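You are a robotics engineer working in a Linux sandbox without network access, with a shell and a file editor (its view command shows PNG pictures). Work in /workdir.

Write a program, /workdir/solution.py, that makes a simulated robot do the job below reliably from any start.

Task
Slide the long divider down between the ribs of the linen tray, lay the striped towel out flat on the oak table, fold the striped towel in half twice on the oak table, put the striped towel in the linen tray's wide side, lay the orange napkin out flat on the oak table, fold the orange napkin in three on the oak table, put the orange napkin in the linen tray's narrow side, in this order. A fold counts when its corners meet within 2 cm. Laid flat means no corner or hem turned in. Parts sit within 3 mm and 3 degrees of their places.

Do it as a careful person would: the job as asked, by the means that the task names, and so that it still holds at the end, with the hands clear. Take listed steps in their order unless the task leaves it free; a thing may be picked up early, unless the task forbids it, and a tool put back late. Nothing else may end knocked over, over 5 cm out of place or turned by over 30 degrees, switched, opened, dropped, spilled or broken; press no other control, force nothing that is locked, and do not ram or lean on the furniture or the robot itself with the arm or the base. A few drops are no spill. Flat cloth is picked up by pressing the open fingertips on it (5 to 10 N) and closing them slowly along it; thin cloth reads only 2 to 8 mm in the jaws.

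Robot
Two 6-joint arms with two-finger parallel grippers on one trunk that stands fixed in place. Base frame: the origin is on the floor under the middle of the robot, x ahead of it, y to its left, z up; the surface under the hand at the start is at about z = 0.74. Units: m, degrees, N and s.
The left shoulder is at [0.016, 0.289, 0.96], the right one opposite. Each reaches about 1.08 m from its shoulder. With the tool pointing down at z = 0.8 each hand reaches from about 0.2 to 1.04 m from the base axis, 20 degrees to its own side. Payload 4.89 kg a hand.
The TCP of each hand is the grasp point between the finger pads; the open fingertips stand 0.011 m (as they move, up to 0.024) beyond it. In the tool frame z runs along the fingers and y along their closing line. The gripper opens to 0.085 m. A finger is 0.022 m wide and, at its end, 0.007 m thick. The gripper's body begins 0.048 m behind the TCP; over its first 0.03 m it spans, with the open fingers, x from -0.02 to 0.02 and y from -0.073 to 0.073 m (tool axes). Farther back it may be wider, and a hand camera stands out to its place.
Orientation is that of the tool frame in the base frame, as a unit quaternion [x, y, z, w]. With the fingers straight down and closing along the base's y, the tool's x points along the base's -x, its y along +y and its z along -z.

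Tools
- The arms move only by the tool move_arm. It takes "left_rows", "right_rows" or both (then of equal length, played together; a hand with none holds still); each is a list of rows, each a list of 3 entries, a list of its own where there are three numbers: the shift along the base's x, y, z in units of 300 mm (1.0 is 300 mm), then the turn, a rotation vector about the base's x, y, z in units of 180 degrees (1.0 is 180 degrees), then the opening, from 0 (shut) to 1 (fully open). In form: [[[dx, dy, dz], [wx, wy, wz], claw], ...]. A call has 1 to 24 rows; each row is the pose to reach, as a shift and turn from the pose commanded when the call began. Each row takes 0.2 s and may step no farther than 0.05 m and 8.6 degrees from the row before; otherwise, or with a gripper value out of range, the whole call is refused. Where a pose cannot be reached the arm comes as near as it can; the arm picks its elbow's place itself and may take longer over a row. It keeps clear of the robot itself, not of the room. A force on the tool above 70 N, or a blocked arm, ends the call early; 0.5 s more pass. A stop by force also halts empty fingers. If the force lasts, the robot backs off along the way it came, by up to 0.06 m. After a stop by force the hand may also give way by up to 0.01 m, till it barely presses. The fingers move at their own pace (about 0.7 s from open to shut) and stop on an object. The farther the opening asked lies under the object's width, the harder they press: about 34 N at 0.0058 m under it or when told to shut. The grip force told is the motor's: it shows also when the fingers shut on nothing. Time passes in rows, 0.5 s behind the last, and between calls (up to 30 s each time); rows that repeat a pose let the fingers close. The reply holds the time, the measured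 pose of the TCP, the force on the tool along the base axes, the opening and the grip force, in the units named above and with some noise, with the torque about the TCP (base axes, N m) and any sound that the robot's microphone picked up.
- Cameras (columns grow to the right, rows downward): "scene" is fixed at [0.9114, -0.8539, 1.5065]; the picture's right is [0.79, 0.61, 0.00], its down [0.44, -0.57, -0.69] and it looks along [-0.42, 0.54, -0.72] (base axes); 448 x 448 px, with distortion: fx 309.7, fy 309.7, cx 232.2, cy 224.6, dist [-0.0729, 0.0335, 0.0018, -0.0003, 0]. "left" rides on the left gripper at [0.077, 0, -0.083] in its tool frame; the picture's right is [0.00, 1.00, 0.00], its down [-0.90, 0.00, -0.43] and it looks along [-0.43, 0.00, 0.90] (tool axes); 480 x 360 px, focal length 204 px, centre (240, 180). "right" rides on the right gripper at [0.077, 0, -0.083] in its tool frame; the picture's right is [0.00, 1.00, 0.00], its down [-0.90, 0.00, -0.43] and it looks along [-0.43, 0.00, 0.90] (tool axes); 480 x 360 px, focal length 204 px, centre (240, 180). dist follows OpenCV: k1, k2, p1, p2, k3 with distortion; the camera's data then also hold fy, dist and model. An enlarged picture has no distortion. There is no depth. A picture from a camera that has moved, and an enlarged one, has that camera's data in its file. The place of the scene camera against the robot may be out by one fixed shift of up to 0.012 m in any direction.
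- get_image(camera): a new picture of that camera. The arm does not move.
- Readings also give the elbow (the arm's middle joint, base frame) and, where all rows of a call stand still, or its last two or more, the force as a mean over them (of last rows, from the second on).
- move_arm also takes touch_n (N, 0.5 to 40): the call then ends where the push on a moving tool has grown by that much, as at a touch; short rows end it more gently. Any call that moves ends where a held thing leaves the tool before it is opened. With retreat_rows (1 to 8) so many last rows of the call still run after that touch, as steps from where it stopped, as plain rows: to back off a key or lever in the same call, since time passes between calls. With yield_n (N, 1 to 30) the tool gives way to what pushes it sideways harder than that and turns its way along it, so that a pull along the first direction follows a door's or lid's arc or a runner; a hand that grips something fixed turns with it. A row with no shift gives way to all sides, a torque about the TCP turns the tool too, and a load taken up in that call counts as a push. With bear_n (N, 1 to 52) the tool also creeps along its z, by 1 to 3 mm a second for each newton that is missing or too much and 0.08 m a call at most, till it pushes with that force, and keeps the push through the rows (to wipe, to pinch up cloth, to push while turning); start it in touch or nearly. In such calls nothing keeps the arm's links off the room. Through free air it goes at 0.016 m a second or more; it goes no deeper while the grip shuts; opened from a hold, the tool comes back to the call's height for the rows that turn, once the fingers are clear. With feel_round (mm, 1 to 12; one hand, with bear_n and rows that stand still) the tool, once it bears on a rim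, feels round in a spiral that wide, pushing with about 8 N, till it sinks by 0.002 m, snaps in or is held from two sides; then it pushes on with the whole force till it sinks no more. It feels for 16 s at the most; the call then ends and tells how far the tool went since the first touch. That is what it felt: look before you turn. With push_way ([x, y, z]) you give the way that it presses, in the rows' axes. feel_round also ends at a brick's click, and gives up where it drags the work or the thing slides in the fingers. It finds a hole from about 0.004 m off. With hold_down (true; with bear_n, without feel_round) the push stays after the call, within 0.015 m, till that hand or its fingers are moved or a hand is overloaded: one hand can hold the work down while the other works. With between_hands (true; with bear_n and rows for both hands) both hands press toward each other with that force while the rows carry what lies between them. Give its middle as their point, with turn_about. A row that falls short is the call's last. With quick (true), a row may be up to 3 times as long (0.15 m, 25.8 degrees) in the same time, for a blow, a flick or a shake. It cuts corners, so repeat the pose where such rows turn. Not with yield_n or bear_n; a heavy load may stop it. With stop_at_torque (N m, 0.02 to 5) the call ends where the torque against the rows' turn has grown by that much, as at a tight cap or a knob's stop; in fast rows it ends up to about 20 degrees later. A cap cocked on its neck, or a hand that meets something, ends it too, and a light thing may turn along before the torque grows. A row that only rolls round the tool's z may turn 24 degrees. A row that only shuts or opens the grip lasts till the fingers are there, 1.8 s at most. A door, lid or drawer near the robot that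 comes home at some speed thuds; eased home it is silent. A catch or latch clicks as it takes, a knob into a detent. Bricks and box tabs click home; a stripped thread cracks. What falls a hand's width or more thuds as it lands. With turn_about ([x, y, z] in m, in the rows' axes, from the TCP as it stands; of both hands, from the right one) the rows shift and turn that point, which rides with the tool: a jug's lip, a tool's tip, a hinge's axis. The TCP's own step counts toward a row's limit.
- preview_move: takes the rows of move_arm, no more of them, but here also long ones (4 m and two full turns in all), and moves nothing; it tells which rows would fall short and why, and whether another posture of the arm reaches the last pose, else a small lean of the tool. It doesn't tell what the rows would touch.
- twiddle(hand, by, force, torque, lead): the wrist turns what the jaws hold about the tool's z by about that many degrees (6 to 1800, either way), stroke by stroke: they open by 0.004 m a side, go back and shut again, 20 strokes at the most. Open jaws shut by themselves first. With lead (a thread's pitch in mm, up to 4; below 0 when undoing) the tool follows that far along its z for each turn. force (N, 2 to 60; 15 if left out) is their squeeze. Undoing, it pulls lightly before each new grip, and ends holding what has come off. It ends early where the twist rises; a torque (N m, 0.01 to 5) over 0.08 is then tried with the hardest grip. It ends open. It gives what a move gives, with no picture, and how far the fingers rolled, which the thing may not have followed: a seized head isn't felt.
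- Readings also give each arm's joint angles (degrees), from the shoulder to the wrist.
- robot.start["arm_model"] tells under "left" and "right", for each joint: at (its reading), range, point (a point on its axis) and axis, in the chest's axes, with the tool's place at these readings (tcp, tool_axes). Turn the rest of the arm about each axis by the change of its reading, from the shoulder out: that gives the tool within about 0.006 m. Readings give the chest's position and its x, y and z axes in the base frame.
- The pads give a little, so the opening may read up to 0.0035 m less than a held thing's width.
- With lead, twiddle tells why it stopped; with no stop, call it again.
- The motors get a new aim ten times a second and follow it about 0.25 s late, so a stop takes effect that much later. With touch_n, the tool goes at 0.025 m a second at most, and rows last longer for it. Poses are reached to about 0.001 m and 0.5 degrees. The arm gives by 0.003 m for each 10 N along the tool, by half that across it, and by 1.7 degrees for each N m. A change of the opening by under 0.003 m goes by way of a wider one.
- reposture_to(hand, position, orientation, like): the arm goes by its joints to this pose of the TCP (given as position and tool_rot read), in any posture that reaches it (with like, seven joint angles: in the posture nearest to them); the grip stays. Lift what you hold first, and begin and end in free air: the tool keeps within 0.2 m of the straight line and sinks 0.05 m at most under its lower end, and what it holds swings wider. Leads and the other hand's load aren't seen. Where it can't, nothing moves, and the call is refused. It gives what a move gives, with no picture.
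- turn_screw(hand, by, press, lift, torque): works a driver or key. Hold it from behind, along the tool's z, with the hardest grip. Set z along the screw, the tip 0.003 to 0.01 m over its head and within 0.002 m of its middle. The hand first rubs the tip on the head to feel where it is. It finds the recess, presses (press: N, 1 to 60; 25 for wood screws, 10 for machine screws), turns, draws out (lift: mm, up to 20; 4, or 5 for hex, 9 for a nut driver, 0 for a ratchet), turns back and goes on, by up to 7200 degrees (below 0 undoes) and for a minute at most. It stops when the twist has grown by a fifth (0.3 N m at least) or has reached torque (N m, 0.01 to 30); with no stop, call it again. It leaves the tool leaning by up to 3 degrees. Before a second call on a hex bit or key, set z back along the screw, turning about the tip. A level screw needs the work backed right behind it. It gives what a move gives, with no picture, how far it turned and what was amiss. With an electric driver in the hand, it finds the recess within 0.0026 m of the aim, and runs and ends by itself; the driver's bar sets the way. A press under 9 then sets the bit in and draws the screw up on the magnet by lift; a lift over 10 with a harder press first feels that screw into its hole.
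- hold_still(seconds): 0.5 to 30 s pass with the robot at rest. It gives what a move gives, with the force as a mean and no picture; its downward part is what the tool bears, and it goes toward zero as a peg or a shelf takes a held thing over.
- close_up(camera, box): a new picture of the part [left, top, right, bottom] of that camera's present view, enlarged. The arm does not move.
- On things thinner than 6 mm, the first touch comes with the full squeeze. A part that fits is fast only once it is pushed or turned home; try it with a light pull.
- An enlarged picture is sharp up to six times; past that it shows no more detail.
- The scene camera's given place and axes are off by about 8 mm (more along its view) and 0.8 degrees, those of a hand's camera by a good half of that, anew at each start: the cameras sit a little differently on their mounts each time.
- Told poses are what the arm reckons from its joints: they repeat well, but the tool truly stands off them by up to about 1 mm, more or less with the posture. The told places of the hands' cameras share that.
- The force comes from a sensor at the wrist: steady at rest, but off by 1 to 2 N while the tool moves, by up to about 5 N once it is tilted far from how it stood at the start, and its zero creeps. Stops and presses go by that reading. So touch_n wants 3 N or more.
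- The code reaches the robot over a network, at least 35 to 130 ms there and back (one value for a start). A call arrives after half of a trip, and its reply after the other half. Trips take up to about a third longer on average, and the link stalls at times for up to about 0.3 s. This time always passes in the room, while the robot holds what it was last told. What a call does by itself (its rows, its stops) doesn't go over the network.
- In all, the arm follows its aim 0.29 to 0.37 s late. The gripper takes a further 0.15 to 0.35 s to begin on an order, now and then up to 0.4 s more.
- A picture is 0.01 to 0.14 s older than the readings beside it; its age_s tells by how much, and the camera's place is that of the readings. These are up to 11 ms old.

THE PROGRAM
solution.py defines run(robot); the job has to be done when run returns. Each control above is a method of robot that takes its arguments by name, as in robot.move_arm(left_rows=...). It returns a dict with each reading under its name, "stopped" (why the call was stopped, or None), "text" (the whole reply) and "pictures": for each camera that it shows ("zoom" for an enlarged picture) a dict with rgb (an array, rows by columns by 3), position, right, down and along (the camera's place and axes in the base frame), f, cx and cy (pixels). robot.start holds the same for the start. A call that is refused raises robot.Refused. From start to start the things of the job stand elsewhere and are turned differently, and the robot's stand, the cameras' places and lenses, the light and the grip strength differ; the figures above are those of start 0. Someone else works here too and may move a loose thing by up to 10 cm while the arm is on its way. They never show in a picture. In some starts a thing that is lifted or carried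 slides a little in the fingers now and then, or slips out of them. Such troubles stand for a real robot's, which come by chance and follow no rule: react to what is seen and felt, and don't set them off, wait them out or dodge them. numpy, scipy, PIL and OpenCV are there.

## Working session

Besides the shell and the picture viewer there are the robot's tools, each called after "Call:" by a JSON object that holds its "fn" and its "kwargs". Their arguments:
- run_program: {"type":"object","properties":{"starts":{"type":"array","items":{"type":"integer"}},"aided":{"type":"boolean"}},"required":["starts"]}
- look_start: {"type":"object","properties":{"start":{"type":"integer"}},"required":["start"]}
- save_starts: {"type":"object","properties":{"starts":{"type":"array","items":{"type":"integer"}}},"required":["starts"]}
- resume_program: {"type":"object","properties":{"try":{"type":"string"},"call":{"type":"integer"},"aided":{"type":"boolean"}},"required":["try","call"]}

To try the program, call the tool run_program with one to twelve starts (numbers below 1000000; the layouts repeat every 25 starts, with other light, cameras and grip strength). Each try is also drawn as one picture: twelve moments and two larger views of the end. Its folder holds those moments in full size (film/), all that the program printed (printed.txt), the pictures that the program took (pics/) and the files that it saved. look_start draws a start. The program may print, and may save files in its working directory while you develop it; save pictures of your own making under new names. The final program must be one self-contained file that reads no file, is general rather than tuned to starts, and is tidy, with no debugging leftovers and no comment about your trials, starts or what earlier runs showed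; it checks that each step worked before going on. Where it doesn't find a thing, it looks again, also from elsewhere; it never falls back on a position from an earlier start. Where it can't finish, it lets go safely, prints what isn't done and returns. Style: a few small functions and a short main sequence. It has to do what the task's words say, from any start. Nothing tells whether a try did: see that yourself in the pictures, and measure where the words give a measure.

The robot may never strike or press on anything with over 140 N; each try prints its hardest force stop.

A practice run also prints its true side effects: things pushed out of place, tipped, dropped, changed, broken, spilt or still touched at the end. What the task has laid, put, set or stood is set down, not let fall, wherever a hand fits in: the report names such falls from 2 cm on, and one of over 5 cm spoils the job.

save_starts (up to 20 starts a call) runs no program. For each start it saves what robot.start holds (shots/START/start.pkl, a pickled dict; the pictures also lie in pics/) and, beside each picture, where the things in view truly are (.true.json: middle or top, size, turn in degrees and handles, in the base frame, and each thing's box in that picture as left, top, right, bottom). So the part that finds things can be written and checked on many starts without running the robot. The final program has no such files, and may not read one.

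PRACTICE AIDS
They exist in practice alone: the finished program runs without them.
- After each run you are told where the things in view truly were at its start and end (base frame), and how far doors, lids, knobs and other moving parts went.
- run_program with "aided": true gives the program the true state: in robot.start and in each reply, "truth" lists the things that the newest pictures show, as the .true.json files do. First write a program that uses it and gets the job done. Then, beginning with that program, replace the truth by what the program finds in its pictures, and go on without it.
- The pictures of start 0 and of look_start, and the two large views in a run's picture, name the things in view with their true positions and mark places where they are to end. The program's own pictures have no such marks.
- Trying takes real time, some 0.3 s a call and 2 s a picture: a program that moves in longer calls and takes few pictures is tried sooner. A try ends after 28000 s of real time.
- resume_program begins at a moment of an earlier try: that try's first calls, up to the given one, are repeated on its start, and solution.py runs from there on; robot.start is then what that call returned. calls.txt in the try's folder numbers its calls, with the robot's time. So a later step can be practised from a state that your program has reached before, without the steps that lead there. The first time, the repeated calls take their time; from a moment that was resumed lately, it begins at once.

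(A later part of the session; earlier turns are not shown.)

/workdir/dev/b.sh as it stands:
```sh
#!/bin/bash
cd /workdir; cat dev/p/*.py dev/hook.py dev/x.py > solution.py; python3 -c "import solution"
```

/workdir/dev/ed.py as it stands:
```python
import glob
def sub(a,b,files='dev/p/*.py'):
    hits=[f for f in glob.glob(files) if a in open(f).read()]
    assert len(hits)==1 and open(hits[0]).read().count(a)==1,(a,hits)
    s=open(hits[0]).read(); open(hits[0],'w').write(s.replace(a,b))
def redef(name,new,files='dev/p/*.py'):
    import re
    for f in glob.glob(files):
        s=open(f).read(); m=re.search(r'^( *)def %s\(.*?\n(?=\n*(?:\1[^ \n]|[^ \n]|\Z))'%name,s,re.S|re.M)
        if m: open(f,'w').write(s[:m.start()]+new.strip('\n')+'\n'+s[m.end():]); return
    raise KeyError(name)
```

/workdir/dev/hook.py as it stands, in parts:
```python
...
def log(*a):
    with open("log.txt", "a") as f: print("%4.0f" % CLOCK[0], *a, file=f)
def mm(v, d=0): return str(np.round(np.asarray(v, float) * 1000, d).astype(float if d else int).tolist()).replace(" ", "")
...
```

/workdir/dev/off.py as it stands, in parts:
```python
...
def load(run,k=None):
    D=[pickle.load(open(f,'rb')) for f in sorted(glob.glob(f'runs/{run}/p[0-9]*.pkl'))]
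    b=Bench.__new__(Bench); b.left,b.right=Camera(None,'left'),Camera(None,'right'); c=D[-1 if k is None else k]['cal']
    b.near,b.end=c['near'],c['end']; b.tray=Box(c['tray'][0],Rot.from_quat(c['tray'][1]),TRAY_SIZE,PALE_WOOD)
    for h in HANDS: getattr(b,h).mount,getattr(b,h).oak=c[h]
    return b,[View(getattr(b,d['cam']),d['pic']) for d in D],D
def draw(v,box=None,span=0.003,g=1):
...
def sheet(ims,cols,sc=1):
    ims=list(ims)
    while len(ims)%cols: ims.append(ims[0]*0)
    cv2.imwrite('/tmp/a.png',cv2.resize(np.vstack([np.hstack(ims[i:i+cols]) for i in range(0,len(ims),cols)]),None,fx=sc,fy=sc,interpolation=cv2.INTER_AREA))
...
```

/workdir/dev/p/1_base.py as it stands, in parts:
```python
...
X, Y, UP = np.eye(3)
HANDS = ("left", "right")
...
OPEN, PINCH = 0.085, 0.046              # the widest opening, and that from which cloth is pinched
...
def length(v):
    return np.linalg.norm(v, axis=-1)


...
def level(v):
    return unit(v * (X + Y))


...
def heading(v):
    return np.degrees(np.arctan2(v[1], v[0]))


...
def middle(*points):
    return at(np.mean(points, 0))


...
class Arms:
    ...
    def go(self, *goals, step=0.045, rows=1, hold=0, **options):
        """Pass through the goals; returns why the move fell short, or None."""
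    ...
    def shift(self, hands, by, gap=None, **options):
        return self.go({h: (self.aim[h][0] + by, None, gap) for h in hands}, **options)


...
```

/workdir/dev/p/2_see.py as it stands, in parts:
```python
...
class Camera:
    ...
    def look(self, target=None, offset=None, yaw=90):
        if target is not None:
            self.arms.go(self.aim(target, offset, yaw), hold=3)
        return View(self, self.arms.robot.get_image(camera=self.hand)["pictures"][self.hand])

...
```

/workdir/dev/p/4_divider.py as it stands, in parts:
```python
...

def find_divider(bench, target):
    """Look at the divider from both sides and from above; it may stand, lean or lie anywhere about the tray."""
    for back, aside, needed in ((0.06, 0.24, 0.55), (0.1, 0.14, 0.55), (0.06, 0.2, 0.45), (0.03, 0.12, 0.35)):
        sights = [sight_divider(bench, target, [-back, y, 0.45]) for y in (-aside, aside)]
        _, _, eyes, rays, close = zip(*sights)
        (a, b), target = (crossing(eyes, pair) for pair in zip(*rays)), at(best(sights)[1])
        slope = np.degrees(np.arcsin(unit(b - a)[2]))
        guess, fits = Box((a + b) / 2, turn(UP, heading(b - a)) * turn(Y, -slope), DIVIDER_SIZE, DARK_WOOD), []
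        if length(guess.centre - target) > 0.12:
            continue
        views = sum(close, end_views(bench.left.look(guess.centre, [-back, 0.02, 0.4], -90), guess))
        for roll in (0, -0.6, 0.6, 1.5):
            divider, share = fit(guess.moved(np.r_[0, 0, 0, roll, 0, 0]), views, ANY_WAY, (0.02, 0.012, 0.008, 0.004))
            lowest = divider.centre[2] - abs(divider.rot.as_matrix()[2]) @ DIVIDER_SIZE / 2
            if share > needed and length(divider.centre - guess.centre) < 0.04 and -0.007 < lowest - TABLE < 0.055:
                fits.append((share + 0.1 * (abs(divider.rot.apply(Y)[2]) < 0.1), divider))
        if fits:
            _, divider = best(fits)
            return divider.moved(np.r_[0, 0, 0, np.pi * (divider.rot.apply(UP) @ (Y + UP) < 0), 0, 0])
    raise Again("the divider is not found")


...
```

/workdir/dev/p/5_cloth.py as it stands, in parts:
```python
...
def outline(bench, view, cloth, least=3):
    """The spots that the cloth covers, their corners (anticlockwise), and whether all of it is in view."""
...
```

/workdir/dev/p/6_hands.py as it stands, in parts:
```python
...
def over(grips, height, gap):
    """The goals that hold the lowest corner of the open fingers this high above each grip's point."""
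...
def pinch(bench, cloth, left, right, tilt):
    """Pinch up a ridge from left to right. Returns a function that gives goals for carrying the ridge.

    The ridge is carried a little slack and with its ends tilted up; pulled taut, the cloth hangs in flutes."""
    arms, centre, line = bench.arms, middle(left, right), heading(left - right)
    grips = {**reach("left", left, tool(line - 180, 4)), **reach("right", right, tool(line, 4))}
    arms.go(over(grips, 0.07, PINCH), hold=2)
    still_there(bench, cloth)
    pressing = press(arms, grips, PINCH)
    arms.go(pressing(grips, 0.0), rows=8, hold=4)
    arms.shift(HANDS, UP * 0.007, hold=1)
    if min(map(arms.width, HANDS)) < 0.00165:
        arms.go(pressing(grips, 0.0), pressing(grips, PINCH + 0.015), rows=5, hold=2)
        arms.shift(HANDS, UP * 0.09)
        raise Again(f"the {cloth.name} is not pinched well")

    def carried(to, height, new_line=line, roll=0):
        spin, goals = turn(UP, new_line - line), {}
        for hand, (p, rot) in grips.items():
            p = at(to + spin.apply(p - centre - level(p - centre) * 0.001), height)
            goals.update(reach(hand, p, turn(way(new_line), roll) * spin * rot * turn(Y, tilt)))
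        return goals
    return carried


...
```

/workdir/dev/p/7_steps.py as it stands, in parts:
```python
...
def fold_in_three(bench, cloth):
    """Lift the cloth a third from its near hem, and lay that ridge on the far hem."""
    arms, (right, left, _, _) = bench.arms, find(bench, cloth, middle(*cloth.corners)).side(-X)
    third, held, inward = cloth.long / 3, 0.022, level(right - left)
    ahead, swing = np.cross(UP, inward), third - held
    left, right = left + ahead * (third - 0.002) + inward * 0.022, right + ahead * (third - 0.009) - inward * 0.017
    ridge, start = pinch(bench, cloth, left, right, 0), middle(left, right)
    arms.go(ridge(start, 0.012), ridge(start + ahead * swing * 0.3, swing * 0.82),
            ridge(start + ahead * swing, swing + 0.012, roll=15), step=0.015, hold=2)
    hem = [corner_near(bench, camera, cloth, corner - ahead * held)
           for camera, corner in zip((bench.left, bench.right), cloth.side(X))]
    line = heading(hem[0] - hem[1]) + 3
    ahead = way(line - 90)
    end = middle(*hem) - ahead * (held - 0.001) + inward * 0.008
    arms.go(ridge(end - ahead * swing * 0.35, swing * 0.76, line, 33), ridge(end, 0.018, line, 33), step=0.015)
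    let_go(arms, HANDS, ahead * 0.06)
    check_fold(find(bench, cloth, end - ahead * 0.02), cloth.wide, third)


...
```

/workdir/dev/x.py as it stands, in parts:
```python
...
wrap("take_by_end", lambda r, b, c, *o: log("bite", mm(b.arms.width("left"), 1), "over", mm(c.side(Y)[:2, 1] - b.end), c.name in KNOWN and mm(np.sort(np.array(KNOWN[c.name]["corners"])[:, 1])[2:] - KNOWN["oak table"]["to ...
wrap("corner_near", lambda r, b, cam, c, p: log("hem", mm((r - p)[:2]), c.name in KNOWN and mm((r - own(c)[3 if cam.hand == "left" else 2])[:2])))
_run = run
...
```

Call:
{"fn": "run_program", "kwargs": {"starts": [29,4,26,27,31,32,34,40,33,37,38,28], "aided": true}}

```text
start 29: the program ran to its end; ended at 353 s after 220 calls; force stops 0; side effects: none; picture: runs/067_start29/film.png
truly, at the start (base frame, m): linen tray middle [0.746, 0.24, 0.762], turned -91.0 degrees; long divider middle [0.794, 0.512, 0.777], turned 10.0 degrees; striped towel middle [0.931, -0.379, 0.745], its own corners [[0.862, -0.232, 0.741], [0.838, -0.513, 0.741], [1.039, -0.526, 0.741], [1.032, -0.24, 0.741]], 48% lying open; oak table top [0.73, 0.07, 0.74], turned -90.0 degrees; linen tray's wide side top [0.747, 0.311, 0.745], turned -91.0 degrees; orange napkin middle [0.899, -0.093, 0.744], its own corners [[0.763, -0.097, 0.741], [1.018, -0.153, 0.741], [1.043, -0.026, 0.741], [0.78, -0.009, 0.741]], 52% lying open; linen tray's narrow side top [0.745, 0.139, 0.745], turned -91.0 degrees
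truly, at the end (base frame, m): linen tray middle [0.746, 0.24, 0.762], turned -91.0 degrees; long divider middle [0.794, 0.512, 0.777], turned 10.0 degrees; striped towel middle [0.928, -0.38, 0.745], its own corners [[0.83, -0.238, 0.741], [0.838, -0.514, 0.741], [1.039, -0.526, 0.741], [1.032, -0.24, 0.741]], 49% lying open; oak table top [0.73, 0.07, 0.74], turned -90.0 degrees; linen tray's wide side top [0.747, 0.311, 0.745], turned -91.0 degrees; orange napkin middle [0.521, -0.138, 0.742], its own corners [[0.397, 0.006, 0.741], [0.384, -0.259, 0.741], [0.634, -0.283, 0.741], [0.643, -0.009, 0.741]], 92% lying open; linen tray's narrow side top [0.745, 0.139, 0.745], turned -91.0 degrees
The job is done.

start 4: the program ran to its end; ended at 346 s after 224 calls; force stops 0; side effects: none; picture: runs/067_start4/film.png
truly, at the start (base frame, m): linen tray middle [0.746, 0.24, 0.762], turned -91.0 degrees; long divider middle [0.795, 0.512, 0.777], turned 10.0 degrees; striped towel middle [0.93, -0.379, 0.745], its own corners [[0.862, -0.232, 0.741], [0.837, -0.514, 0.741], [1.039, -0.526, 0.741], [1.032, -0.241, 0.741]], 48% lying open; oak table top [0.73, 0.07, 0.74], turned -90.0 degrees; linen tray's wide side top [0.747, 0.311, 0.745], turned -91.0 degrees; orange napkin middle [0.899, -0.093, 0.744], its own corners [[0.763, -0.097, 0.741], [1.018, -0.153, 0.741], [1.043, -0.027, 0.741], [0.78, -0.009, 0.741]], 52% lying open; linen tray's narrow side top [0.745, 0.139, 0.745], turned -91.0 degrees
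truly, at the end (base frame, m): linen tray middle [0.746, 0.24, 0.762], turned -91.0 degrees; long divider middle [0.795, 0.512, 0.777], turned 10.0 degrees; striped towel middle [0.928, -0.38, 0.745], its own corners [[0.831, -0.239, 0.741], [0.837, -0.515, 0.741], [1.039, -0.526, 0.741], [1.032, -0.241, 0.741]], 49% lying open; oak table top [0.73, 0.07, 0.74], turned -90.0 degrees; linen tray's wide side top [0.747, 0.311, 0.745], turned -91.0 degrees; orange napkin middle [0.522, -0.146, 0.742], its own corners [[0.397, -0.002, 0.741], [0.385, -0.266, 0.741], [0.628, -0.292, 0.741], [0.644, -0.017, 0.741]], 92% lying open; linen tray's narrow side top [0.745, 0.139, 0.745], turned -91.0 degrees
The job is done.

start 26: the program ran to its end; ended at 316 s after 195 calls; force stops 0; side effects: none; picture: runs/067_start26/film.png
truly, at the start (base frame, m): linen tray middle [0.653, 0.242, 0.762], turned -90.0 degrees; long divider middle [0.712, 0.519, 0.777], turned 11.0 degrees; striped towel middle [0.779, -0.384, 0.745], its own corners [[0.71, -0.237, 0.741], [0.686, -0.52, 0.741], [0.887, -0.532, 0.741], [0.881, -0.245, 0.741]], 48% lying open; oak table top [0.63, 0.07, 0.74], turned -90.0 degrees; linen tray's wide side top [0.653, 0.313, 0.745], turned -90.0 degrees; orange napkin middle [0.841, -0.096, 0.744], its own corners [[0.729, -0.174, 0.741], [0.974, -0.082, 0.741], [0.927, 0.037, 0.741], [0.696, -0.088, 0.741]], 53% lying open; linen tray's narrow side top [0.654, 0.141, 0.745], turned -90.0 degrees
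truly, at the end (base frame, m): linen tray middle [0.653, 0.242, 0.762], turned -90.0 degrees; long divider middle [0.712, 0.519, 0.777], turned 11.0 degrees; striped towel middle [0.774, -0.386, 0.746], its own corners [[0.644, -0.287, 0.748], [0.693, -0.523, 0.741], [0.887, -0.532, 0.741], [0.881, -0.245, 0.741]], 51% lying open; oak table top [0.63, 0.07, 0.74], turned -90.0 degrees; linen tray's wide side top [0.653, 0.313, 0.745], turned -90.0 degrees; orange napkin middle [0.53, -0.136, 0.742], its own corners [[0.405, 0.008, 0.741], [0.399, -0.264, 0.741], [0.641, -0.28, 0.741], [0.643, -0.006, 0.741]], 92% lying open; linen tray's narrow side top [0.654, 0.141, 0.745], turned -90.0 degrees
The job is done.

start 27: the program ran to its end; ended at 331 s after 204 calls; force stops 0; side effects: none; picture: runs/067_start27/film.png
truly, at the start (base frame, m): linen tray middle [0.662, 0.382, 0.762], turned -88.0 degrees; long divider middle [0.684, 0.641, 0.777], turned 2.0 degrees; striped towel middle [0.83, -0.22, 0.745], its own corners [[0.747, -0.079, 0.741], [0.749, -0.364, 0.741], [0.952, -0.356, 0.741], [0.918, -0.072, 0.741]], 48% lying open; oak table top [0.63, 0.22, 0.74], turned -90.0 degrees; linen tray's wide side top [0.66, 0.453, 0.745], turned -88.0 degrees; orange napkin middle [0.849, 0.046, 0.744], its own corners [[0.712, 0.045, 0.741], [0.965, -0.018, 0.741], [0.994, 0.108, 0.741], [0.734, 0.134, 0.741]], 52% lying open; linen tray's narrow side top [0.665, 0.281, 0.745], turned -88.0 degrees; divider stand middle [0.684, 0.641, 0.755], turned 2.0 degrees
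truly, at the end (base frame, m): linen tray middle [0.662, 0.382, 0.762], turned -88.0 degrees; long divider middle [0.684, 0.641, 0.777], turned 2.0 degrees; striped towel middle [0.828, -0.221, 0.745], its own corners [[0.729, -0.086, 0.741], [0.75, -0.365, 0.741], [0.952, -0.356, 0.741], [0.918, -0.072, 0.741]], 49% lying open; oak table top [0.63, 0.22, 0.74], turned -90.0 degrees; linen tray's wide side top [0.66, 0.453, 0.745], turned -88.0 degrees; orange napkin middle [0.524, 0.01, 0.742], its own corners [[0.402, 0.156, 0.741], [0.387, -0.114, 0.741], [0.647, -0.131, 0.741], [0.642, 0.143, 0.741]], 93% lying open; linen tray's narrow side top [0.665, 0.281, 0.745], turned -88.0 degrees
The job is done.

start 31: the program ran to its end; ended at 262 s after 174 calls; force stops 0; side effects: none; picture: runs/067_start31/film.png
truly, at the start (base frame, m): linen tray middle [0.73, 0.33, 0.762], turned -86.0 degrees; long divider middle [0.768, 0.616, 0.777], turned -11.0 degrees; striped towel middle [0.824, -0.284, 0.745], its own corners [[0.755, -0.138, 0.741], [0.735, -0.422, 0.741], [0.937, -0.428, 0.741], [0.922, -0.143, 0.741]], 49% lying open; oak table top [0.68, 0.17, 0.74], turned -90.0 degrees; linen tray's wide side top [0.725, 0.401, 0.745], turned -86.0 degrees; orange napkin middle [0.839, -0.003, 0.744], its own corners [[0.724, -0.08, 0.741], [0.972, 0.007, 0.741], [0.927, 0.129, 0.741], [0.694, 0.008, 0.741]], 52% lying open; linen tray's narrow side top [0.737, 0.229, 0.745], turned -86.0 degrees
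truly, at the end (base frame, m): linen tray middle [0.73, 0.33, 0.762], turned -86.0 degrees; long divider middle [0.768, 0.616, 0.777], turned -11.0 degrees; striped towel middle [0.822, -0.284, 0.744], its own corners [[0.757, -0.138, 0.741], [0.735, -0.423, 0.741], [0.937, -0.428, 0.741], [0.922, -0.143, 0.741]], 50% lying open; oak table top [0.68, 0.17, 0.74], turned -90.0 degrees; linen tray's wide side top [0.725, 0.401, 0.745], turned -86.0 degrees; orange napkin middle [0.525, -0.044, 0.742], its own corners [[0.399, 0.098, 0.741], [0.386, -0.167, 0.741], [0.643, -0.187, 0.741], [0.646, 0.087, 0.741]], 92% lying open; linen tray's narrow side top [0.737, 0.229, 0.745], turned -86.0 degrees
The job is done.

start 32: the program ran to its end; ended at 313 s after 206 calls; force stops 0; side effects: none; picture: runs/067_start32/film.png
truly, at the start (base frame, m): linen tray middle [0.711, 0.226, 0.762], turned -96.0 degrees; long divider middle [0.727, 0.478, 0.777], turned 3.0 degrees; striped towel middle [0.834, -0.368, 0.745], its own corners [[0.759, -0.225, 0.741], [0.748, -0.507, 0.741], [0.95, -0.51, 0.741], [0.929, -0.224, 0.741]], 48% lying open; oak table top [0.68, 0.07, 0.74], turned -90.0 degrees; linen tray's wide side top [0.719, 0.296, 0.745], turned -96.0 degrees; orange napkin middle [0.842, -0.115, 0.744], its own corners [[0.716, -0.165, 0.741], [0.973, -0.13, 0.741], [0.955, -0.004, 0.741], [0.702, -0.075, 0.741]], 52% lying open; linen tray's narrow side top [0.7, 0.125, 0.745], turned -96.0 degrees; divider stand middle [0.727, 0.478, 0.755], turned 3.0 degrees
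truly, at the end (base frame, m): linen tray middle [0.711, 0.226, 0.762], turned -96.0 degrees; long divider middle [0.727, 0.478, 0.777], turned 3.0 degrees; striped towel middle [0.83, -0.37, 0.745], its own corners [[0.714, -0.239, 0.741], [0.754, -0.51, 0.741], [0.95, -0.51, 0.741], [0.929, -0.224, 0.741]], 50% lying open; oak table top [0.68, 0.07, 0.74], turned -90.0 degrees; linen tray's wide side top [0.719, 0.296, 0.745], turned -96.0 degrees; orange napkin middle [0.516, -0.146, 0.742], its own corners [[0.394, 0.0, 0.741], [0.374, -0.27, 0.741], [0.633, -0.292, 0.741], [0.642, -0.018, 0.741]], 94% lying open; linen tray's narrow side top [0.7, 0.125, 0.745], turned -96.0 degrees
The job is done.

start 34: the program ran to its end; ended at 218 s after 154 calls; force stops 0; side effects: none; picture: runs/067_start34/film.png
truly, at the start (base frame, m): linen tray middle [0.712, 0.381, 0.762], turned -92.0 degrees; long divider middle [0.732, 0.618, 0.777], turned 0.0 degrees; striped towel middle [0.886, -0.227, 0.745], its own corners [[0.815, -0.082, 0.741], [0.799, -0.367, 0.741], [1.001, -0.37, 0.741], [0.983, -0.084, 0.741]], 49% lying open; oak table top [0.68, 0.22, 0.74], turned -90.0 degrees; linen tray's wide side top [0.715, 0.451, 0.745], turned -92.0 degrees; orange napkin middle [0.83, 0.066, 0.747], its own corners [[0.714, -0.011, 0.742], [0.962, 0.057, 0.741], [0.935, 0.179, 0.741], [0.689, 0.086, 0.741]], 46% lying open; linen tray's narrow side top [0.708, 0.28, 0.745], turned -92.0 degrees
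truly, at the end (base frame, m): linen tray middle [0.712, 0.381, 0.762], turned -92.0 degrees; long divider middle [0.732, 0.618, 0.777], turned 0.0 degrees; striped towel middle [0.885, -0.227, 0.744], its own corners [[0.821, -0.082, 0.741], [0.799, -0.367, 0.741], [1.001, -0.37, 0.741], [0.983, -0.084, 0.741]], 50% lying open; oak table top [0.68, 0.22, 0.74], turned -90.0 degrees; linen tray's wide side top [0.715, 0.451, 0.745], turned -92.0 degrees; orange napkin middle [0.532, 0.002, 0.741], its own corners [[0.422, 0.165, 0.741], [0.37, -0.098, 0.741], [0.635, -0.161, 0.741], [0.687, 0.102, 0.741]], 100% lying open; linen tray's narrow side top [0.708, 0.28, 0.745], turned -92.0 degrees
The job is done.

start 40: the program ran to its end; ended at 287 s after 196 calls; force stops 0; side effects: none; picture: runs/067_start40/film.png
truly, at the start (base frame, m): linen tray middle [0.715, 0.288, 0.762], turned -93.0 degrees; long divider middle [0.733, 0.567, 0.777], turned 6.0 degrees; striped towel middle [0.849, -0.331, 0.745], its own corners [[0.78, -0.185, 0.741], [0.757, -0.467, 0.741], [0.959, -0.478, 0.741], [0.95, -0.192, 0.741]], 49% lying open; oak table top [0.68, 0.12, 0.74], turned -90.0 degrees; linen tray's wide side top [0.718, 0.359, 0.745], turned -93.0 degrees; orange napkin middle [0.835, -0.08, 0.744], its own corners [[0.707, -0.131, 0.741], [0.967, -0.097, 0.741], [0.949, 0.03, 0.741], [0.695, -0.039, 0.741]], 52% lying open; linen tray's narrow side top [0.71, 0.187, 0.745], turned -93.0 degrees; divider stand middle [0.733, 0.567, 0.755], turned 6.0 degrees
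truly, at the end (base frame, m): linen tray middle [0.715, 0.288, 0.762], turned -93.0 degrees; long divider middle [0.733, 0.567, 0.777], turned 6.0 degrees; striped towel middle [0.848, -0.332, 0.745], its own corners [[0.755, -0.19, 0.741], [0.757, -0.467, 0.741], [0.959, -0.478, 0.741], [0.95, -0.192, 0.741]], 49% lying open; oak table top [0.68, 0.12, 0.74], turned -90.0 degrees; linen tray's wide side top [0.718, 0.359, 0.745], turned -93.0 degrees; orange napkin middle [0.524, -0.093, 0.742], its own corners [[0.394, 0.045, 0.741], [0.383, -0.217, 0.741], [0.644, -0.234, 0.741], [0.644, 0.04, 0.741]], 93% lying open; linen tray's narrow side top [0.71, 0.187, 0.745], turned -93.0 degrees
The job is done.

start 33: the program ran to its end; ended at 343 s after 216 calls; force stops 0; side effects: none; picture: runs/067_start33/film.png
truly, at the start (base frame, m): linen tray middle [0.687, 0.227, 0.762], turned -91.0 degrees; long divider middle [0.716, 0.472, 0.777], turned 5.0 degrees; striped towel middle [0.834, -0.377, 0.745], its own corners [[0.768, -0.229, 0.741], [0.738, -0.511, 0.741], [0.938, -0.527, 0.741], [0.939, -0.241, 0.741]], 48% lying open; oak table top [0.63, 0.07, 0.74], turned -90.0 degrees; linen tray's wide side top [0.688, 0.298, 0.745], turned -91.0 degrees; orange napkin middle [0.799, -0.108, 0.744], its own corners [[0.672, -0.161, 0.741], [0.93, -0.124, 0.741], [0.912, 0.003, 0.741], [0.659, -0.069, 0.741]], 52% lying open; linen tray's narrow side top [0.686, 0.126, 0.745], turned -91.0 degrees
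truly, at the end (base frame, m): linen tray middle [0.687, 0.227, 0.762], turned -91.0 degrees; long divider middle [0.716, 0.472, 0.777], turned 5.0 degrees; striped towel middle [0.831, -0.378, 0.745], its own corners [[0.732, -0.235, 0.741], [0.738, -0.511, 0.741], [0.938, -0.527, 0.741], [0.939, -0.241, 0.741]], 49% lying open; oak table top [0.63, 0.07, 0.74], turned -90.0 degrees; linen tray's wide side top [0.688, 0.298, 0.745], turned -91.0 degrees; orange napkin middle [0.519, -0.149, 0.743], its own corners [[0.392, -0.006, 0.741], [0.393, -0.275, 0.741], [0.63, -0.294, 0.741], [0.641, -0.02, 0.741]], 91% lying open; linen tray's narrow side top [0.686, 0.126, 0.745], turned -91.0 degrees
The job is done.

start 37: the program ran to its end; ended at 350 s after 222 calls; force stops 0; side effects: none; picture: runs/067_start37/film.png
truly, at the start (base frame, m): linen tray middle [0.663, 0.286, 0.762], turned -87.0 degrees; long divider middle [0.693, 0.541, 0.777], turned 6.0 degrees; striped towel middle [0.83, -0.32, 0.745], its own corners [[0.751, -0.178, 0.741], [0.747, -0.463, 0.741], [0.947, -0.46, 0.741], [0.922, -0.175, 0.741]], 49% lying open; oak table top [0.63, 0.12, 0.74], turned -90.0 degrees; linen tray's wide side top [0.659, 0.357, 0.745], turned -87.0 degrees; orange napkin middle [0.867, -0.046, 0.747], its own corners [[0.732, -0.075, 0.741], [0.987, -0.104, 0.741], [1.004, 0.028, 0.741], [0.741, 0.023, 0.741]], 46% lying open; linen tray's narrow side top [0.668, 0.185, 0.745], turned -87.0 degrees; divider stand middle [0.693, 0.541, 0.755], turned 6.0 degrees
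truly, at the end (base frame, m): linen tray middle [0.663, 0.286, 0.762], turned -87.0 degrees; long divider middle [0.693, 0.541, 0.777], turned 6.0 degrees; striped towel middle [0.826, -0.322, 0.745], its own corners [[0.726, -0.188, 0.741], [0.753, -0.466, 0.741], [0.947, -0.46, 0.741], [0.922, -0.175, 0.741]], 50% lying open; oak table top [0.63, 0.12, 0.74], turned -90.0 degrees; linen tray's wide side top [0.659, 0.357, 0.745], turned -87.0 degrees; orange napkin middle [0.522, -0.09, 0.742], its own corners [[0.389, 0.051, 0.741], [0.384, -0.215, 0.741], [0.648, -0.232, 0.741], [0.638, 0.042, 0.741]], 94% lying open; linen tray's narrow side top [0.668, 0.185, 0.745], turned -87.0 degrees
The job is done.

start 38: the program ran to its end; ended at 266 s after 176 calls; force stops 0; side effects: none; picture: runs/067_start38/film.png
truly, at the start (base frame, m): linen tray middle [0.689, 0.194, 0.762], turned -90.0 degrees; long divider middle [0.675, 0.433, 0.777], turned 3.0 degrees; striped towel middle [0.828, -0.424, 0.745], its own corners [[0.757, -0.278, 0.741], [0.736, -0.561, 0.741], [0.937, -0.57, 0.741], [0.927, -0.284, 0.741]], 49% lying open; oak table top [0.63, 0.02, 0.74], turned -90.0 degrees; linen tray's wide side top [0.689, 0.265, 0.745], turned -90.0 degrees; orange napkin middle [0.853, -0.177, 0.744], its own corners [[0.72, -0.208, 0.741], [0.981, -0.212, 0.741], [0.981, -0.084, 0.741], [0.721, -0.118, 0.741]], 52% lying open; linen tray's narrow side top [0.688, 0.093, 0.745], turned -90.0 degrees; divider stand middle [0.675, 0.433, 0.755], turned 3.0 degrees
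truly, at the end (base frame, m): linen tray middle [0.689, 0.194, 0.762], turned -90.0 degrees; long divider middle [0.675, 0.433, 0.777], turned 3.0 degrees; striped towel middle [0.824, -0.425, 0.745], its own corners [[0.724, -0.288, 0.741], [0.737, -0.562, 0.741], [0.937, -0.57, 0.741], [0.927, -0.284, 0.741]], 50% lying open; oak table top [0.63, 0.02, 0.74], turned -90.0 degrees; linen tray's wide side top [0.689, 0.265, 0.745], turned -90.0 degrees; orange napkin middle [0.523, -0.193, 0.742], its own corners [[0.395, -0.049, 0.741], [0.384, -0.317, 0.741], [0.646, -0.335, 0.741], [0.643, -0.062, 0.741]], 94% lying open; linen tray's narrow side top [0.688, 0.093, 0.745], turned -90.0 degrees
The job is done.

start 28: the program ran to its end; ended at 248 s after 170 calls; force stops 0; side effects: none; picture: runs/067_start28/film.png
truly, at the start (base frame, m): linen tray middle [0.657, 0.279, 0.762], turned -91.0 degrees; long divider middle [0.694, 0.562, 0.777], turned 5.0 degrees; striped towel middle [0.84, -0.324, 0.745], its own corners [[0.772, -0.177, 0.741], [0.748, -0.461, 0.741], [0.951, -0.47, 0.741], [0.941, -0.185, 0.741]], 49% lying open; oak table top [0.63, 0.12, 0.74], turned -90.0 degrees; linen tray's wide side top [0.658, 0.35, 0.745], turned -91.0 degrees; orange napkin middle [0.801, -0.022, 0.744], its own corners [[0.676, -0.074, 0.741], [0.933, -0.03, 0.741], [0.906, 0.095, 0.741], [0.658, 0.006, 0.741]], 52% lying open; linen tray's narrow side top [0.655, 0.178, 0.745], turned -91.0 degrees; divider stand middle [0.694, 0.562, 0.755], turned 5.0 degrees
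truly, at the end (base frame, m): linen tray middle [0.657, 0.279, 0.762], turned -91.0 degrees; long divider middle [0.694, 0.562, 0.777], turned 5.0 degrees; striped towel middle [0.838, -0.325, 0.745], its own corners [[0.747, -0.182, 0.741], [0.748, -0.461, 0.741], [0.951, -0.47, 0.741], [0.941, -0.185, 0.741]], 49% lying open; oak table top [0.63, 0.12, 0.74], turned -90.0 degrees; linen tray's wide side top [0.658, 0.35, 0.745], turned -91.0 degrees; orange napkin middle [0.521, -0.075, 0.742], its own corners [[0.408, 0.083, 0.741], [0.37, -0.184, 0.741], [0.626, -0.23, 0.741], [0.654, 0.042, 0.741]], 94% lying open; linen tray's narrow side top [0.655, 0.178, 0.745], turned -91.0 degrees
The job is done.
```

```bash
cd /workdir; cat > dev/e.sh <<'E'
for d in runs/$1_*; do grep -E "EXP" $d/log.txt | awk -v s=${d##*start} '{print $3, s, $4, "pre"$6, $7, $8, "L", $17, $19, $21, $23, "R", $32, $34, $36, $38}'; done | sort
E
bash dev/e.sh 067; grep -hE "EXC|Error|  ! " runs/067*/log.txt | cut -c6-120 | sort | uniq -c | head
```

```text
B 26 0 pre1 t8 36 L 25 17 2.0 6.2 R 22 9 2.0 26.2
B 27 2 pre0 t4 48 L 21 19 2.0 3.8 R 18 22 2.0 2.2
B 28 2 pre1 t6 46 L 18 17 1.9 8.3 R 20 6 1.9 4.0
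B 29 2 pre1 t5 50 L 25 15 1.9 5.2 R 23 39 1.9 2.7
B 31 2 pre0 t9 46 L 23 7 1.9 7.2 R 17 49 1.9 26.3
B 32 0 pre0 t4 36 L 19 17 1.9 10.2 R 21 57 1.9 2.5
B 33 1 pre0 t9 43 L 22 16 1.9 6.9 R 23 30 1.9 7.3
B 34 0 pre0 t4 36 L 20 18 2.0 7.6 R 19 22 2.0 13.1
B 37 0 pre0 t5 36 L 25 17 2.0 6.2 R 19 22 2.0 5.6
B 38 2 pre0 t5 46 L 21 7 2.1 8.0 R 17 16 2.1 5.3
B 4 3 pre0 t7 57 L 21 21 2.0 8.1 R 22 41 2.0 4.6
B 40 1 pre1 t5 41 L 22 13 2.1 6.6 R 20 34 2.1 24.0
C 26 1 pre1 t2 43 L 23 17 2.0 10.6 R 20 19 2.4 24.9
C 27 3 pre0 t2 55 L 20 20 2.0 11.3 R 18 20 2.3 11.5
C 28 3 pre0 t2 53 L 22 18 1.9 10.6 R 19 22 1.9 11.8
C 29 3 pre0 t2 57 L 25 19 1.9 11.4 R 22 18 1.9 6.6
C 31 3 pre0 t2 53 L 20 18 2.6 6.6 R 16 24 2.6 5.1
C 32 1 pre0 t2 43 L 18 17 1.9 11.0 R 18 56 1.9 22.1
C 33 2 pre0 t2 50 L 24 17 1.9 9.2 R 21 37 2.2 9.4
C 34 1 pre0 t3 41 L 22 15 2.0 3.3 R 18 16 2.4 5.3
C 37 1 pre0 t2 43 L 23 16 2.0 10.0 R 17 26 2.0 14.7
C 38 3 pre0 t3 53 L 22 17 2.1 11.4 R 18 22 2.1 7.5
C 4 0 pre0 t2 36 L 22 17 2.0 12.5 R 19 21 2.0 4.8
C 40 2 pre0 t2 48 L 19 20 2.1 7.3 R 20 19 2.1 10.5
D 26 2 pre0 t2 50 L 27 14 2.4 6.2 R 19 14 2.4 6.1
D 27 0 pre0 t2 36 L 22 17 2.0 7.4 R 16 20 2.3 8.8
D 28 0 pre0 t3 36 L 22 19 1.9 8.2 R 23 20 1.9 1.6
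D 29 0 pre0 t2 36 L 26 12 1.9 6.8 R 21 19 1.9 8.4
D 31 0 pre0 t2 36 L 21 17 2.6 6.6 R 16 22 2.6 4.5
D 32 2 pre0 t1 50 L 21 18 1.9 6.9 R 17 22 2.4 6.2
D 33 3 pre1 t2 57 L 21 17 2.2 6.7 R 23 35 1.9 7.1
D 34 2 pre1 t2 46 L 21 15 2.0 6.6 R 19 17 2.0 4.2
D 37 2 pre0 t2 50 L 22 18 2.0 7.9 R 18 41 2.0 7.5
D 38 0 pre0 t2 36 L 23 19 2.3 6.7 R 17 21 2.1 21.4
D 4 1 pre0 t2 43 L 21 17 2.4 7.5 R 20 42 2.0 6.7
D 40 3 pre1 t2 55 L 21 19 2.1 7.1 R 19 22 2.1 8.3
E 26 3 pre0 t8 55 L 26 3 2.0 9.9 R 19 -1 2.0 30.3
E 27 1 pre0 t8 41 L 23 17 2.3 15.4 R 18 13 2.0 10.4
E 28 1 pre0 t4 41 L 19 19 1.9 8.6 R 20 3 1.9 5.4
E 29 1 pre0 t8 43 L 26 17 1.9 9.7 R 23 29 1.9 3.0
E 31 1 pre0 t5 41 L 22 16 1.9 15.5 R 16 15 1.9 24.1
E 32 3 pre0 t8 55 L 20 7 1.9 6.7 R 16 12 2.4 5.3
E 33 0 pre0 t3 36 L 24 18 1.9 10.3 R 21 36 1.9 12.0
E 34 3 pre0 t4 51 L 20 18 2.0 9.4 R 20 18 2.0 7.8
E 37 3 pre0 t8 57 L 22 21 2.0 9.1 R 18 20 2.4 5.5
E 38 1 pre0 t4 41 L 23 10 2.1 11.0 R 16 19 2.1 17.6
E 4 2 pre0 t4 50 L 20 22 2.0 8.4 R 21 24 2.0 2.7
E 40 0 pre0 t8 36 L 21 21 2.1 7.9 R 18 19 2.1 14.0
      1   ! stopped in row 2 (right hand): the held thing left the tool CP
```

```bash
cd /workdir && python3 - <<'E'
exec(open('dev/ed.py').read())
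sub('''    arms.go(pressing(grips, 0.0), rows=8, hold=4)
    arms.shift(HANDS, UP * 0.007, hold=1)
    if min(map(arms.width, HANDS)) < 0.00165:
        arms.go(pressing(grips, 0.0), pressing(grips, PINCH + 0.015), rows=5, hold=2)
''','''    arms.go(pressing(grips, 0.0), pressing(grips, 0.0), over(grips, 0.006, 0.0), hold=1)
    if not all(map(arms.holds, HANDS)):
        arms.go(pressing(grips, 0.0), pressing(grips, PINCH + 0.015), rows=2, hold=1)
''')
sub('''    arms.go(ridge(start, 0.012), ridge(start + ahead * swing * 0.3, swing * 0.82),
            ridge(start + ahead * swing, swing + 0.012, roll=15), step=0.015, hold=2)
    hem = [corner_near(bench, camera, cloth, corner - ahead * held)
''','''    arms.go(ridge(start, 0.012), ridge(start, swing + 0.012),
            ridge(start + ahead * 0.022, swing + 0.012, roll=15), step=0.015, hold=2)
    hem = [corner_near(bench, camera, cloth, corner, -ahead * swing)
''')
redef('corner_near','''
def corner_near(bench, camera, cloth, corner, shift):
    """Where the camera sees a corner of the cloth that has been drawn along by about this shift."""
    spots, outward = outline(bench, camera.look(), cloth)[0], level(corner - middle(*cloth.corners))
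    seen = corner + shift if spots is None else spots[np.argmax(spots @ outward)] + outward * 0.003
    return seen if length(seen - corner - shift) < 0.04 else corner + shift
''')
sub("(third - 0.002)","(third - 0.004)")
sub("heading(hem[0] - hem[1]) + 3","heading(hem[0] - hem[1]) + 1.5")
sub("ahead * (held - 0.001)","ahead * (held - 0.004)")
s=open('dev/hook.py').read().replace('lambda r, b, cam, c, p: log("hem", mm((r - p)[:2])','lambda r, b, cam, c, p, q: log("hem", mm((r - p - q)[:2])')
open('dev/hook.py','w').write(s)
E
cat dev/dv.py; for s in 28 40 44; do echo == $s; awk '/DONE fetch/{exit} /PRINT drop/{p=1} p' runs/064_start$s/log.txt | grep -v "fit T\|RAISE" | awk '$2!="fit" || $NF>0.5' | cut -c1-110 | head -24; done
```

```text
exec(open('dev/off.py').read())
ims=[]
for s in sys.argv[2].split(','):
    b,V,D=load(f'{sys.argv[1]}_start{s}',30); print('==',s); last=None; n=0
    for k,d in enumerate(D):
        if d['who'][-1]!='look' or 'insert_divider' not in d['who']: continue
        t=[x for x in d['truth'] if x['name']=='long divider']; tr=[x for x in d['truth'] if x['name']=='linen tray']
        if not t: continue
        t=t[0]; p=(b.tray.rot.inv().apply(t['centre']-at(b.tray.point(Y*SLOT),0.03))*1000).round().astype(int)
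        if last is not None and abs(p-last).max()<4: continue
        last=p; n+=1
        if 1<n<int(sys.argv[3]): print(int(d['t']),k,d['who'][-2][:7],p,round(t['yaw']-heading(b.tray.rot.apply(X))),t.get('tilt'),'T',((tr[0]['centre']-b.tray.centre)[:2]*1000).round() if tr else '',end=' | ')
        if n==2: a=draw(V[k],g=.7)[:240,80:400].copy(); cv2.putText(a,s,(5,20),0,.7,(255,255,255),2); ims.append(a)
    print()
sheet(ims,4,1.2)
== 28
  65 PRINT drop at 0.17
  65 PRINT Trying again: test drop.
  84 fit D 46 6 4 [27.4,275.3,-11.8][-49.75,0.13,6.06] 0.62
  84 fit D 46 6 4 [26.3,274.8,-39.7][51.42,0.08,6.06] 0.61
  84 fit D 46 6 4 [27.6,275.3,-12.1][130.2,0.07,6.09] 0.67
  90   ! stopped in row 2 (left hand): the force on the tool changed by as much as was asked; the commanded po
 114 fit D 55 6 4 [-148.1,259.7,-19.6][-76.1,0.08,5.25] 0.69
 114 fit D 55 6 4 [-148.1,259.7,-19.6][103.91,0.07,5.25] 0.68
 114 fit D 55 6 4 [-148.2,259.7,-19.6][103.91,0.06,5.25] 0.67
 121   ! stopped in row 1 (left hand): the force on the tool changed by as much as was asked; the commanded po
 124 PRINT Trying again: the divider is not gripped.
 143 fit D 64 6 4 [-148.4,259.7,-19.7][-76.01,0.01,5.24] 0.69
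 143 fit D 64 6 4 [-148.4,259.7,-19.7][-75.97,0.01,5.25] 0.72
 143 fit D 64 6 4 [-148.3,259.7,-19.7][104.04,0.03,5.25] 0.72
 143 fit D 64 6 4 [-148.2,259.7,-19.7][103.94,0.04,5.26] 0.71
 149   ! stopped in row 2 (left hand): the force on the tool changed by as much as was asked; the commanded po
 169 fit D 73 6 4 [-222.1,264.4,-18.8][-76.08,0.07,5.08] 0.54
 169 fit D 73 6 4 [-222.0,264.1,-18.5][103.87,0.23,5.2] 0.55
 169 fit D 73 6 4 [-221.8,264.1,-18.5][103.89,0.23,5.21] 0.57
 177   ! stopped in row 2 (left hand): the force on the tool changed by as much as was asked; the commanded po
 180 PRINT Trying again: the divider is not gripped.
 217 fit D 91 6 4 [-222.1,263.4,-19.2][-73.63,-0.28,5.04] 0.65
 217 fit D 91 6 4 [-221.8,263.4,-19.1][106.7,-0.18,5.05] 0.63
 217 fit D 91 6 4 [-222.0,263.5,-19.3][106.62,-0.33,5.0] 0.64
== 40
  65 PRINT drop at 0.36
  65 PRINT Trying again: test drop.
  83 fit D 46 6 4 [3.8,202.6,40.8][-0.34,0.15,6.0] 0.73
  83 fit D 46 6 4 [3.8,202.6,40.8][-0.33,0.13,6.0] 0.74
  97 carry [-0.4,290.0,60.1][-0.0,0.11,-0.17] 8.0
 109 PRINT Trying again: the divider slipped out of the fingers.
 127 fit D 69 6 4 [22.9,276.9,-8.5][-90.19,6.04,-15.16] 0.58
 127 fit D 69 6 4 [22.4,277.6,-7.8][86.2,6.34,-14.96] 0.58
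 127 fit D 69 6 4 [22.9,276.9,-8.5][89.69,6.09,-15.12] 0.57
 134   ! stopped in row 2 (left hand): the force on the tool changed by as much as was asked; the commanded po
 157 fit D 78 6 4 [-226.2,276.5,-0.3][-92.81,8.88,-15.39] 0.65
 157 fit D 78 6 4 [-226.3,276.6,-0.3][87.31,8.9,-15.38] 0.64
 157 fit D 78 6 4 [-226.3,276.6,-0.3][87.28,8.9,-15.38] 0.64
 170 carry [-150.5,438.8,-8.7][-90.77,-0.33,-12.85] 49.6
 172   ! stopped in row 1 (left hand): the force on the tool changed by as much as was asked; the commanded po
 172 carry [-150.7,438.6,-25.4][-90.77,-0.33,-12.96] 49.6
 181   ! stopped in row 2 (left hand): the force on the tool changed by as much as was asked; the commanded po
 185   ! left hand out of reach, : row 2 (row 2: joint 3 at its end (1 is at the shoulder); short by 0.037 m a
 185 PRINT Trying again: the divider is not gripped.
 204 fit D 86 5 4 [-148.2,435.7,-26.6][-89.16,0.46,-13.0] 0.59
 204 fit D 86 5 4 [-152.7,430.1,-48.7][44.3,0.14,-13.25] 0.58
 204 fit D 86 5 4 [-148.3,435.7,-26.5][90.83,0.44,-13.0] 0.60
 213   ! stopped in row 2 (left hand): the force on the tool changed by as much as was asked; the commanded po
 216   ! left hand out of reach, : row 2 (row 2: joint 3 at its end (1 is at the shoulder); short by 0.034 m a
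== 44
  65 PRINT drop at 0.58
  65 PRINT Trying again: test drop.
  84 fit D 46 6 4 [0.7,104.2,-20.6][-90.26,0.05,9.7] 0.93
  84 fit D 46 6 4 [0.8,104.2,-20.6][89.84,0.07,9.7] 0.92
  84 fit D 46 6 4 [0.8,104.2,-20.6][89.85,0.07,9.7] 0.92
 100 carry [-147.0,439.1,-4.8][-89.76,-0.08,-10.63] 50.0
 102   ! stopped in row 1 (left hand): the force on the tool changed by as much as was asked; the commanded po
 102 carry [-146.9,439.1,-21.7][-89.87,-0.1,-10.63] 50.0
 111   ! stopped in row 2 (left hand): the force on the tool changed by as much as was asked; the commanded po
 115 PRINT Trying again: the divider is not gripped.
 135 fit D 54 5 4 [-146.8,437.4,-25.8][-90.12,0.11,-10.61] 0.69
 135 fit D 54 5 4 [-146.8,437.4,-25.8][89.96,0.12,-10.61] 0.70
 143   ! stopped in row 2 (left hand): the force on the tool changed by as much as was asked; the commanded po
 146 PRINT Trying again: the divider is not gripped.
 166 fit D 62 5 4 [-146.9,437.3,-25.6][-90.0,0.18,-10.6] 0.66
 166 fit D 62 5 4 [-146.9,437.3,-25.7][89.95,0.17,-10.6] 0.67
 175   ! stopped in row 2 (left hand): the force on the tool changed by as much as was asked; the commanded po
 178 PRINT Trying again: the divider is not gripped.
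 198 fit D 71 6 4 [-147.2,437.3,-25.5][90.04,0.13,-10.57] 0.68
 233 fit D 89 6 4 [-75.5,424.0,-26.0][90.11,0.11,-10.6] 0.51
 246 carry [-147.5,439.4,-4.8][-89.97,-0.23,-10.63] 50.0
 248   ! stopped in row 1 (left hand): the force on the tool changed by as much as was asked; the commanded po
 248 carry [-147.3,439.4,-22.7][-90.1,-0.13,-10.63] 50.0
 257   ! stopped in row 2 (left hand): the force on the tool changed by as much as was asked; the commanded po
```

```bash
cd /workdir && cat > dev/dw.py <<'E'
# python3 dev/dw.py RUN starts n : the top views of the divider searches
exec(open('dev/off.py').read())
ims=[]; N=int(sys.argv[3])
for s in sys.argv[2].split(','):
    b,V,D=load(f'{sys.argv[1]}_start{s}',30); row=[]
    for k,d in enumerate(D):
        if d['who'][-2:]==['find_divider','look']:
            a=draw(V[k],g=.7)[:260,60:420].copy(); cv2.putText(a,f"{s} t{d['t']:.0f} end {b.end:.3f}",(5,20),0,.6,(255,255,255),2); row.append(a)
    row=row[1:N+1]; ims+=row+[a*0]*(N-len(row))
sheet(ims,N)
E
python3 dev/dw.py 064 28,40,44,33 5; grep -E "fit D" runs/064_start33/log.txt | sed -n 5,30p | cut -c1-90
```

```text
 239 fit D 105 6 4 [5.1,64.7,20.8][-0.47,-6.9,3.21] 0.80
 239 fit D 105 6 4 [5.8,70.8,31.7][-36.4,-2.97,4.86] 0.23
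 239 fit D 105 6 4 [4.4,65.1,22.6][50.07,-1.32,5.85] 0.31
 239 fit D 105 6 4 [4.2,65.0,22.7][50.06,-1.32,5.84] 0.32
 255 fit D 111 1 8 [-0.1,290.1,60.2][0.12,-0.52,-0.02] 0.98
 255 fit D 113 2 4 [0.1,290.1,60.2][0.12,-0.36,-0.02] 0.93
 259 fit D 114 1 8 [-0.5,-0.7,55.6][-0.23,-0.2,-0.02] 0.94
 259 fit D 116 2 4 [-0.5,-0.7,55.6][-0.23,-0.19,-0.02] 0.95
 268 fit D 117 1 8 [0.6,-0.1,26.3][-0.0,-0.46,-0.14] 0.93
 268 fit D 119 2 4 [0.1,-0.1,26.1][-0.0,-0.67,-0.14] 0.95
 270 fit D 120 1 8 [3.1,-0.4,1.6][-0.0,0.07,-0.25] 0.83
 270 fit D 122 2 4 [0.5,-0.4,1.3][-0.0,-0.11,-0.25] 0.87
 274 fit D 123 1 8 [2.6,-0.0,1.4][-0.0,0.23,-0.0] 0.91
 274 fit D 125 2 4 [0.9,0.0,0.9][-0.0,0.17,-0.0] 0.87
```

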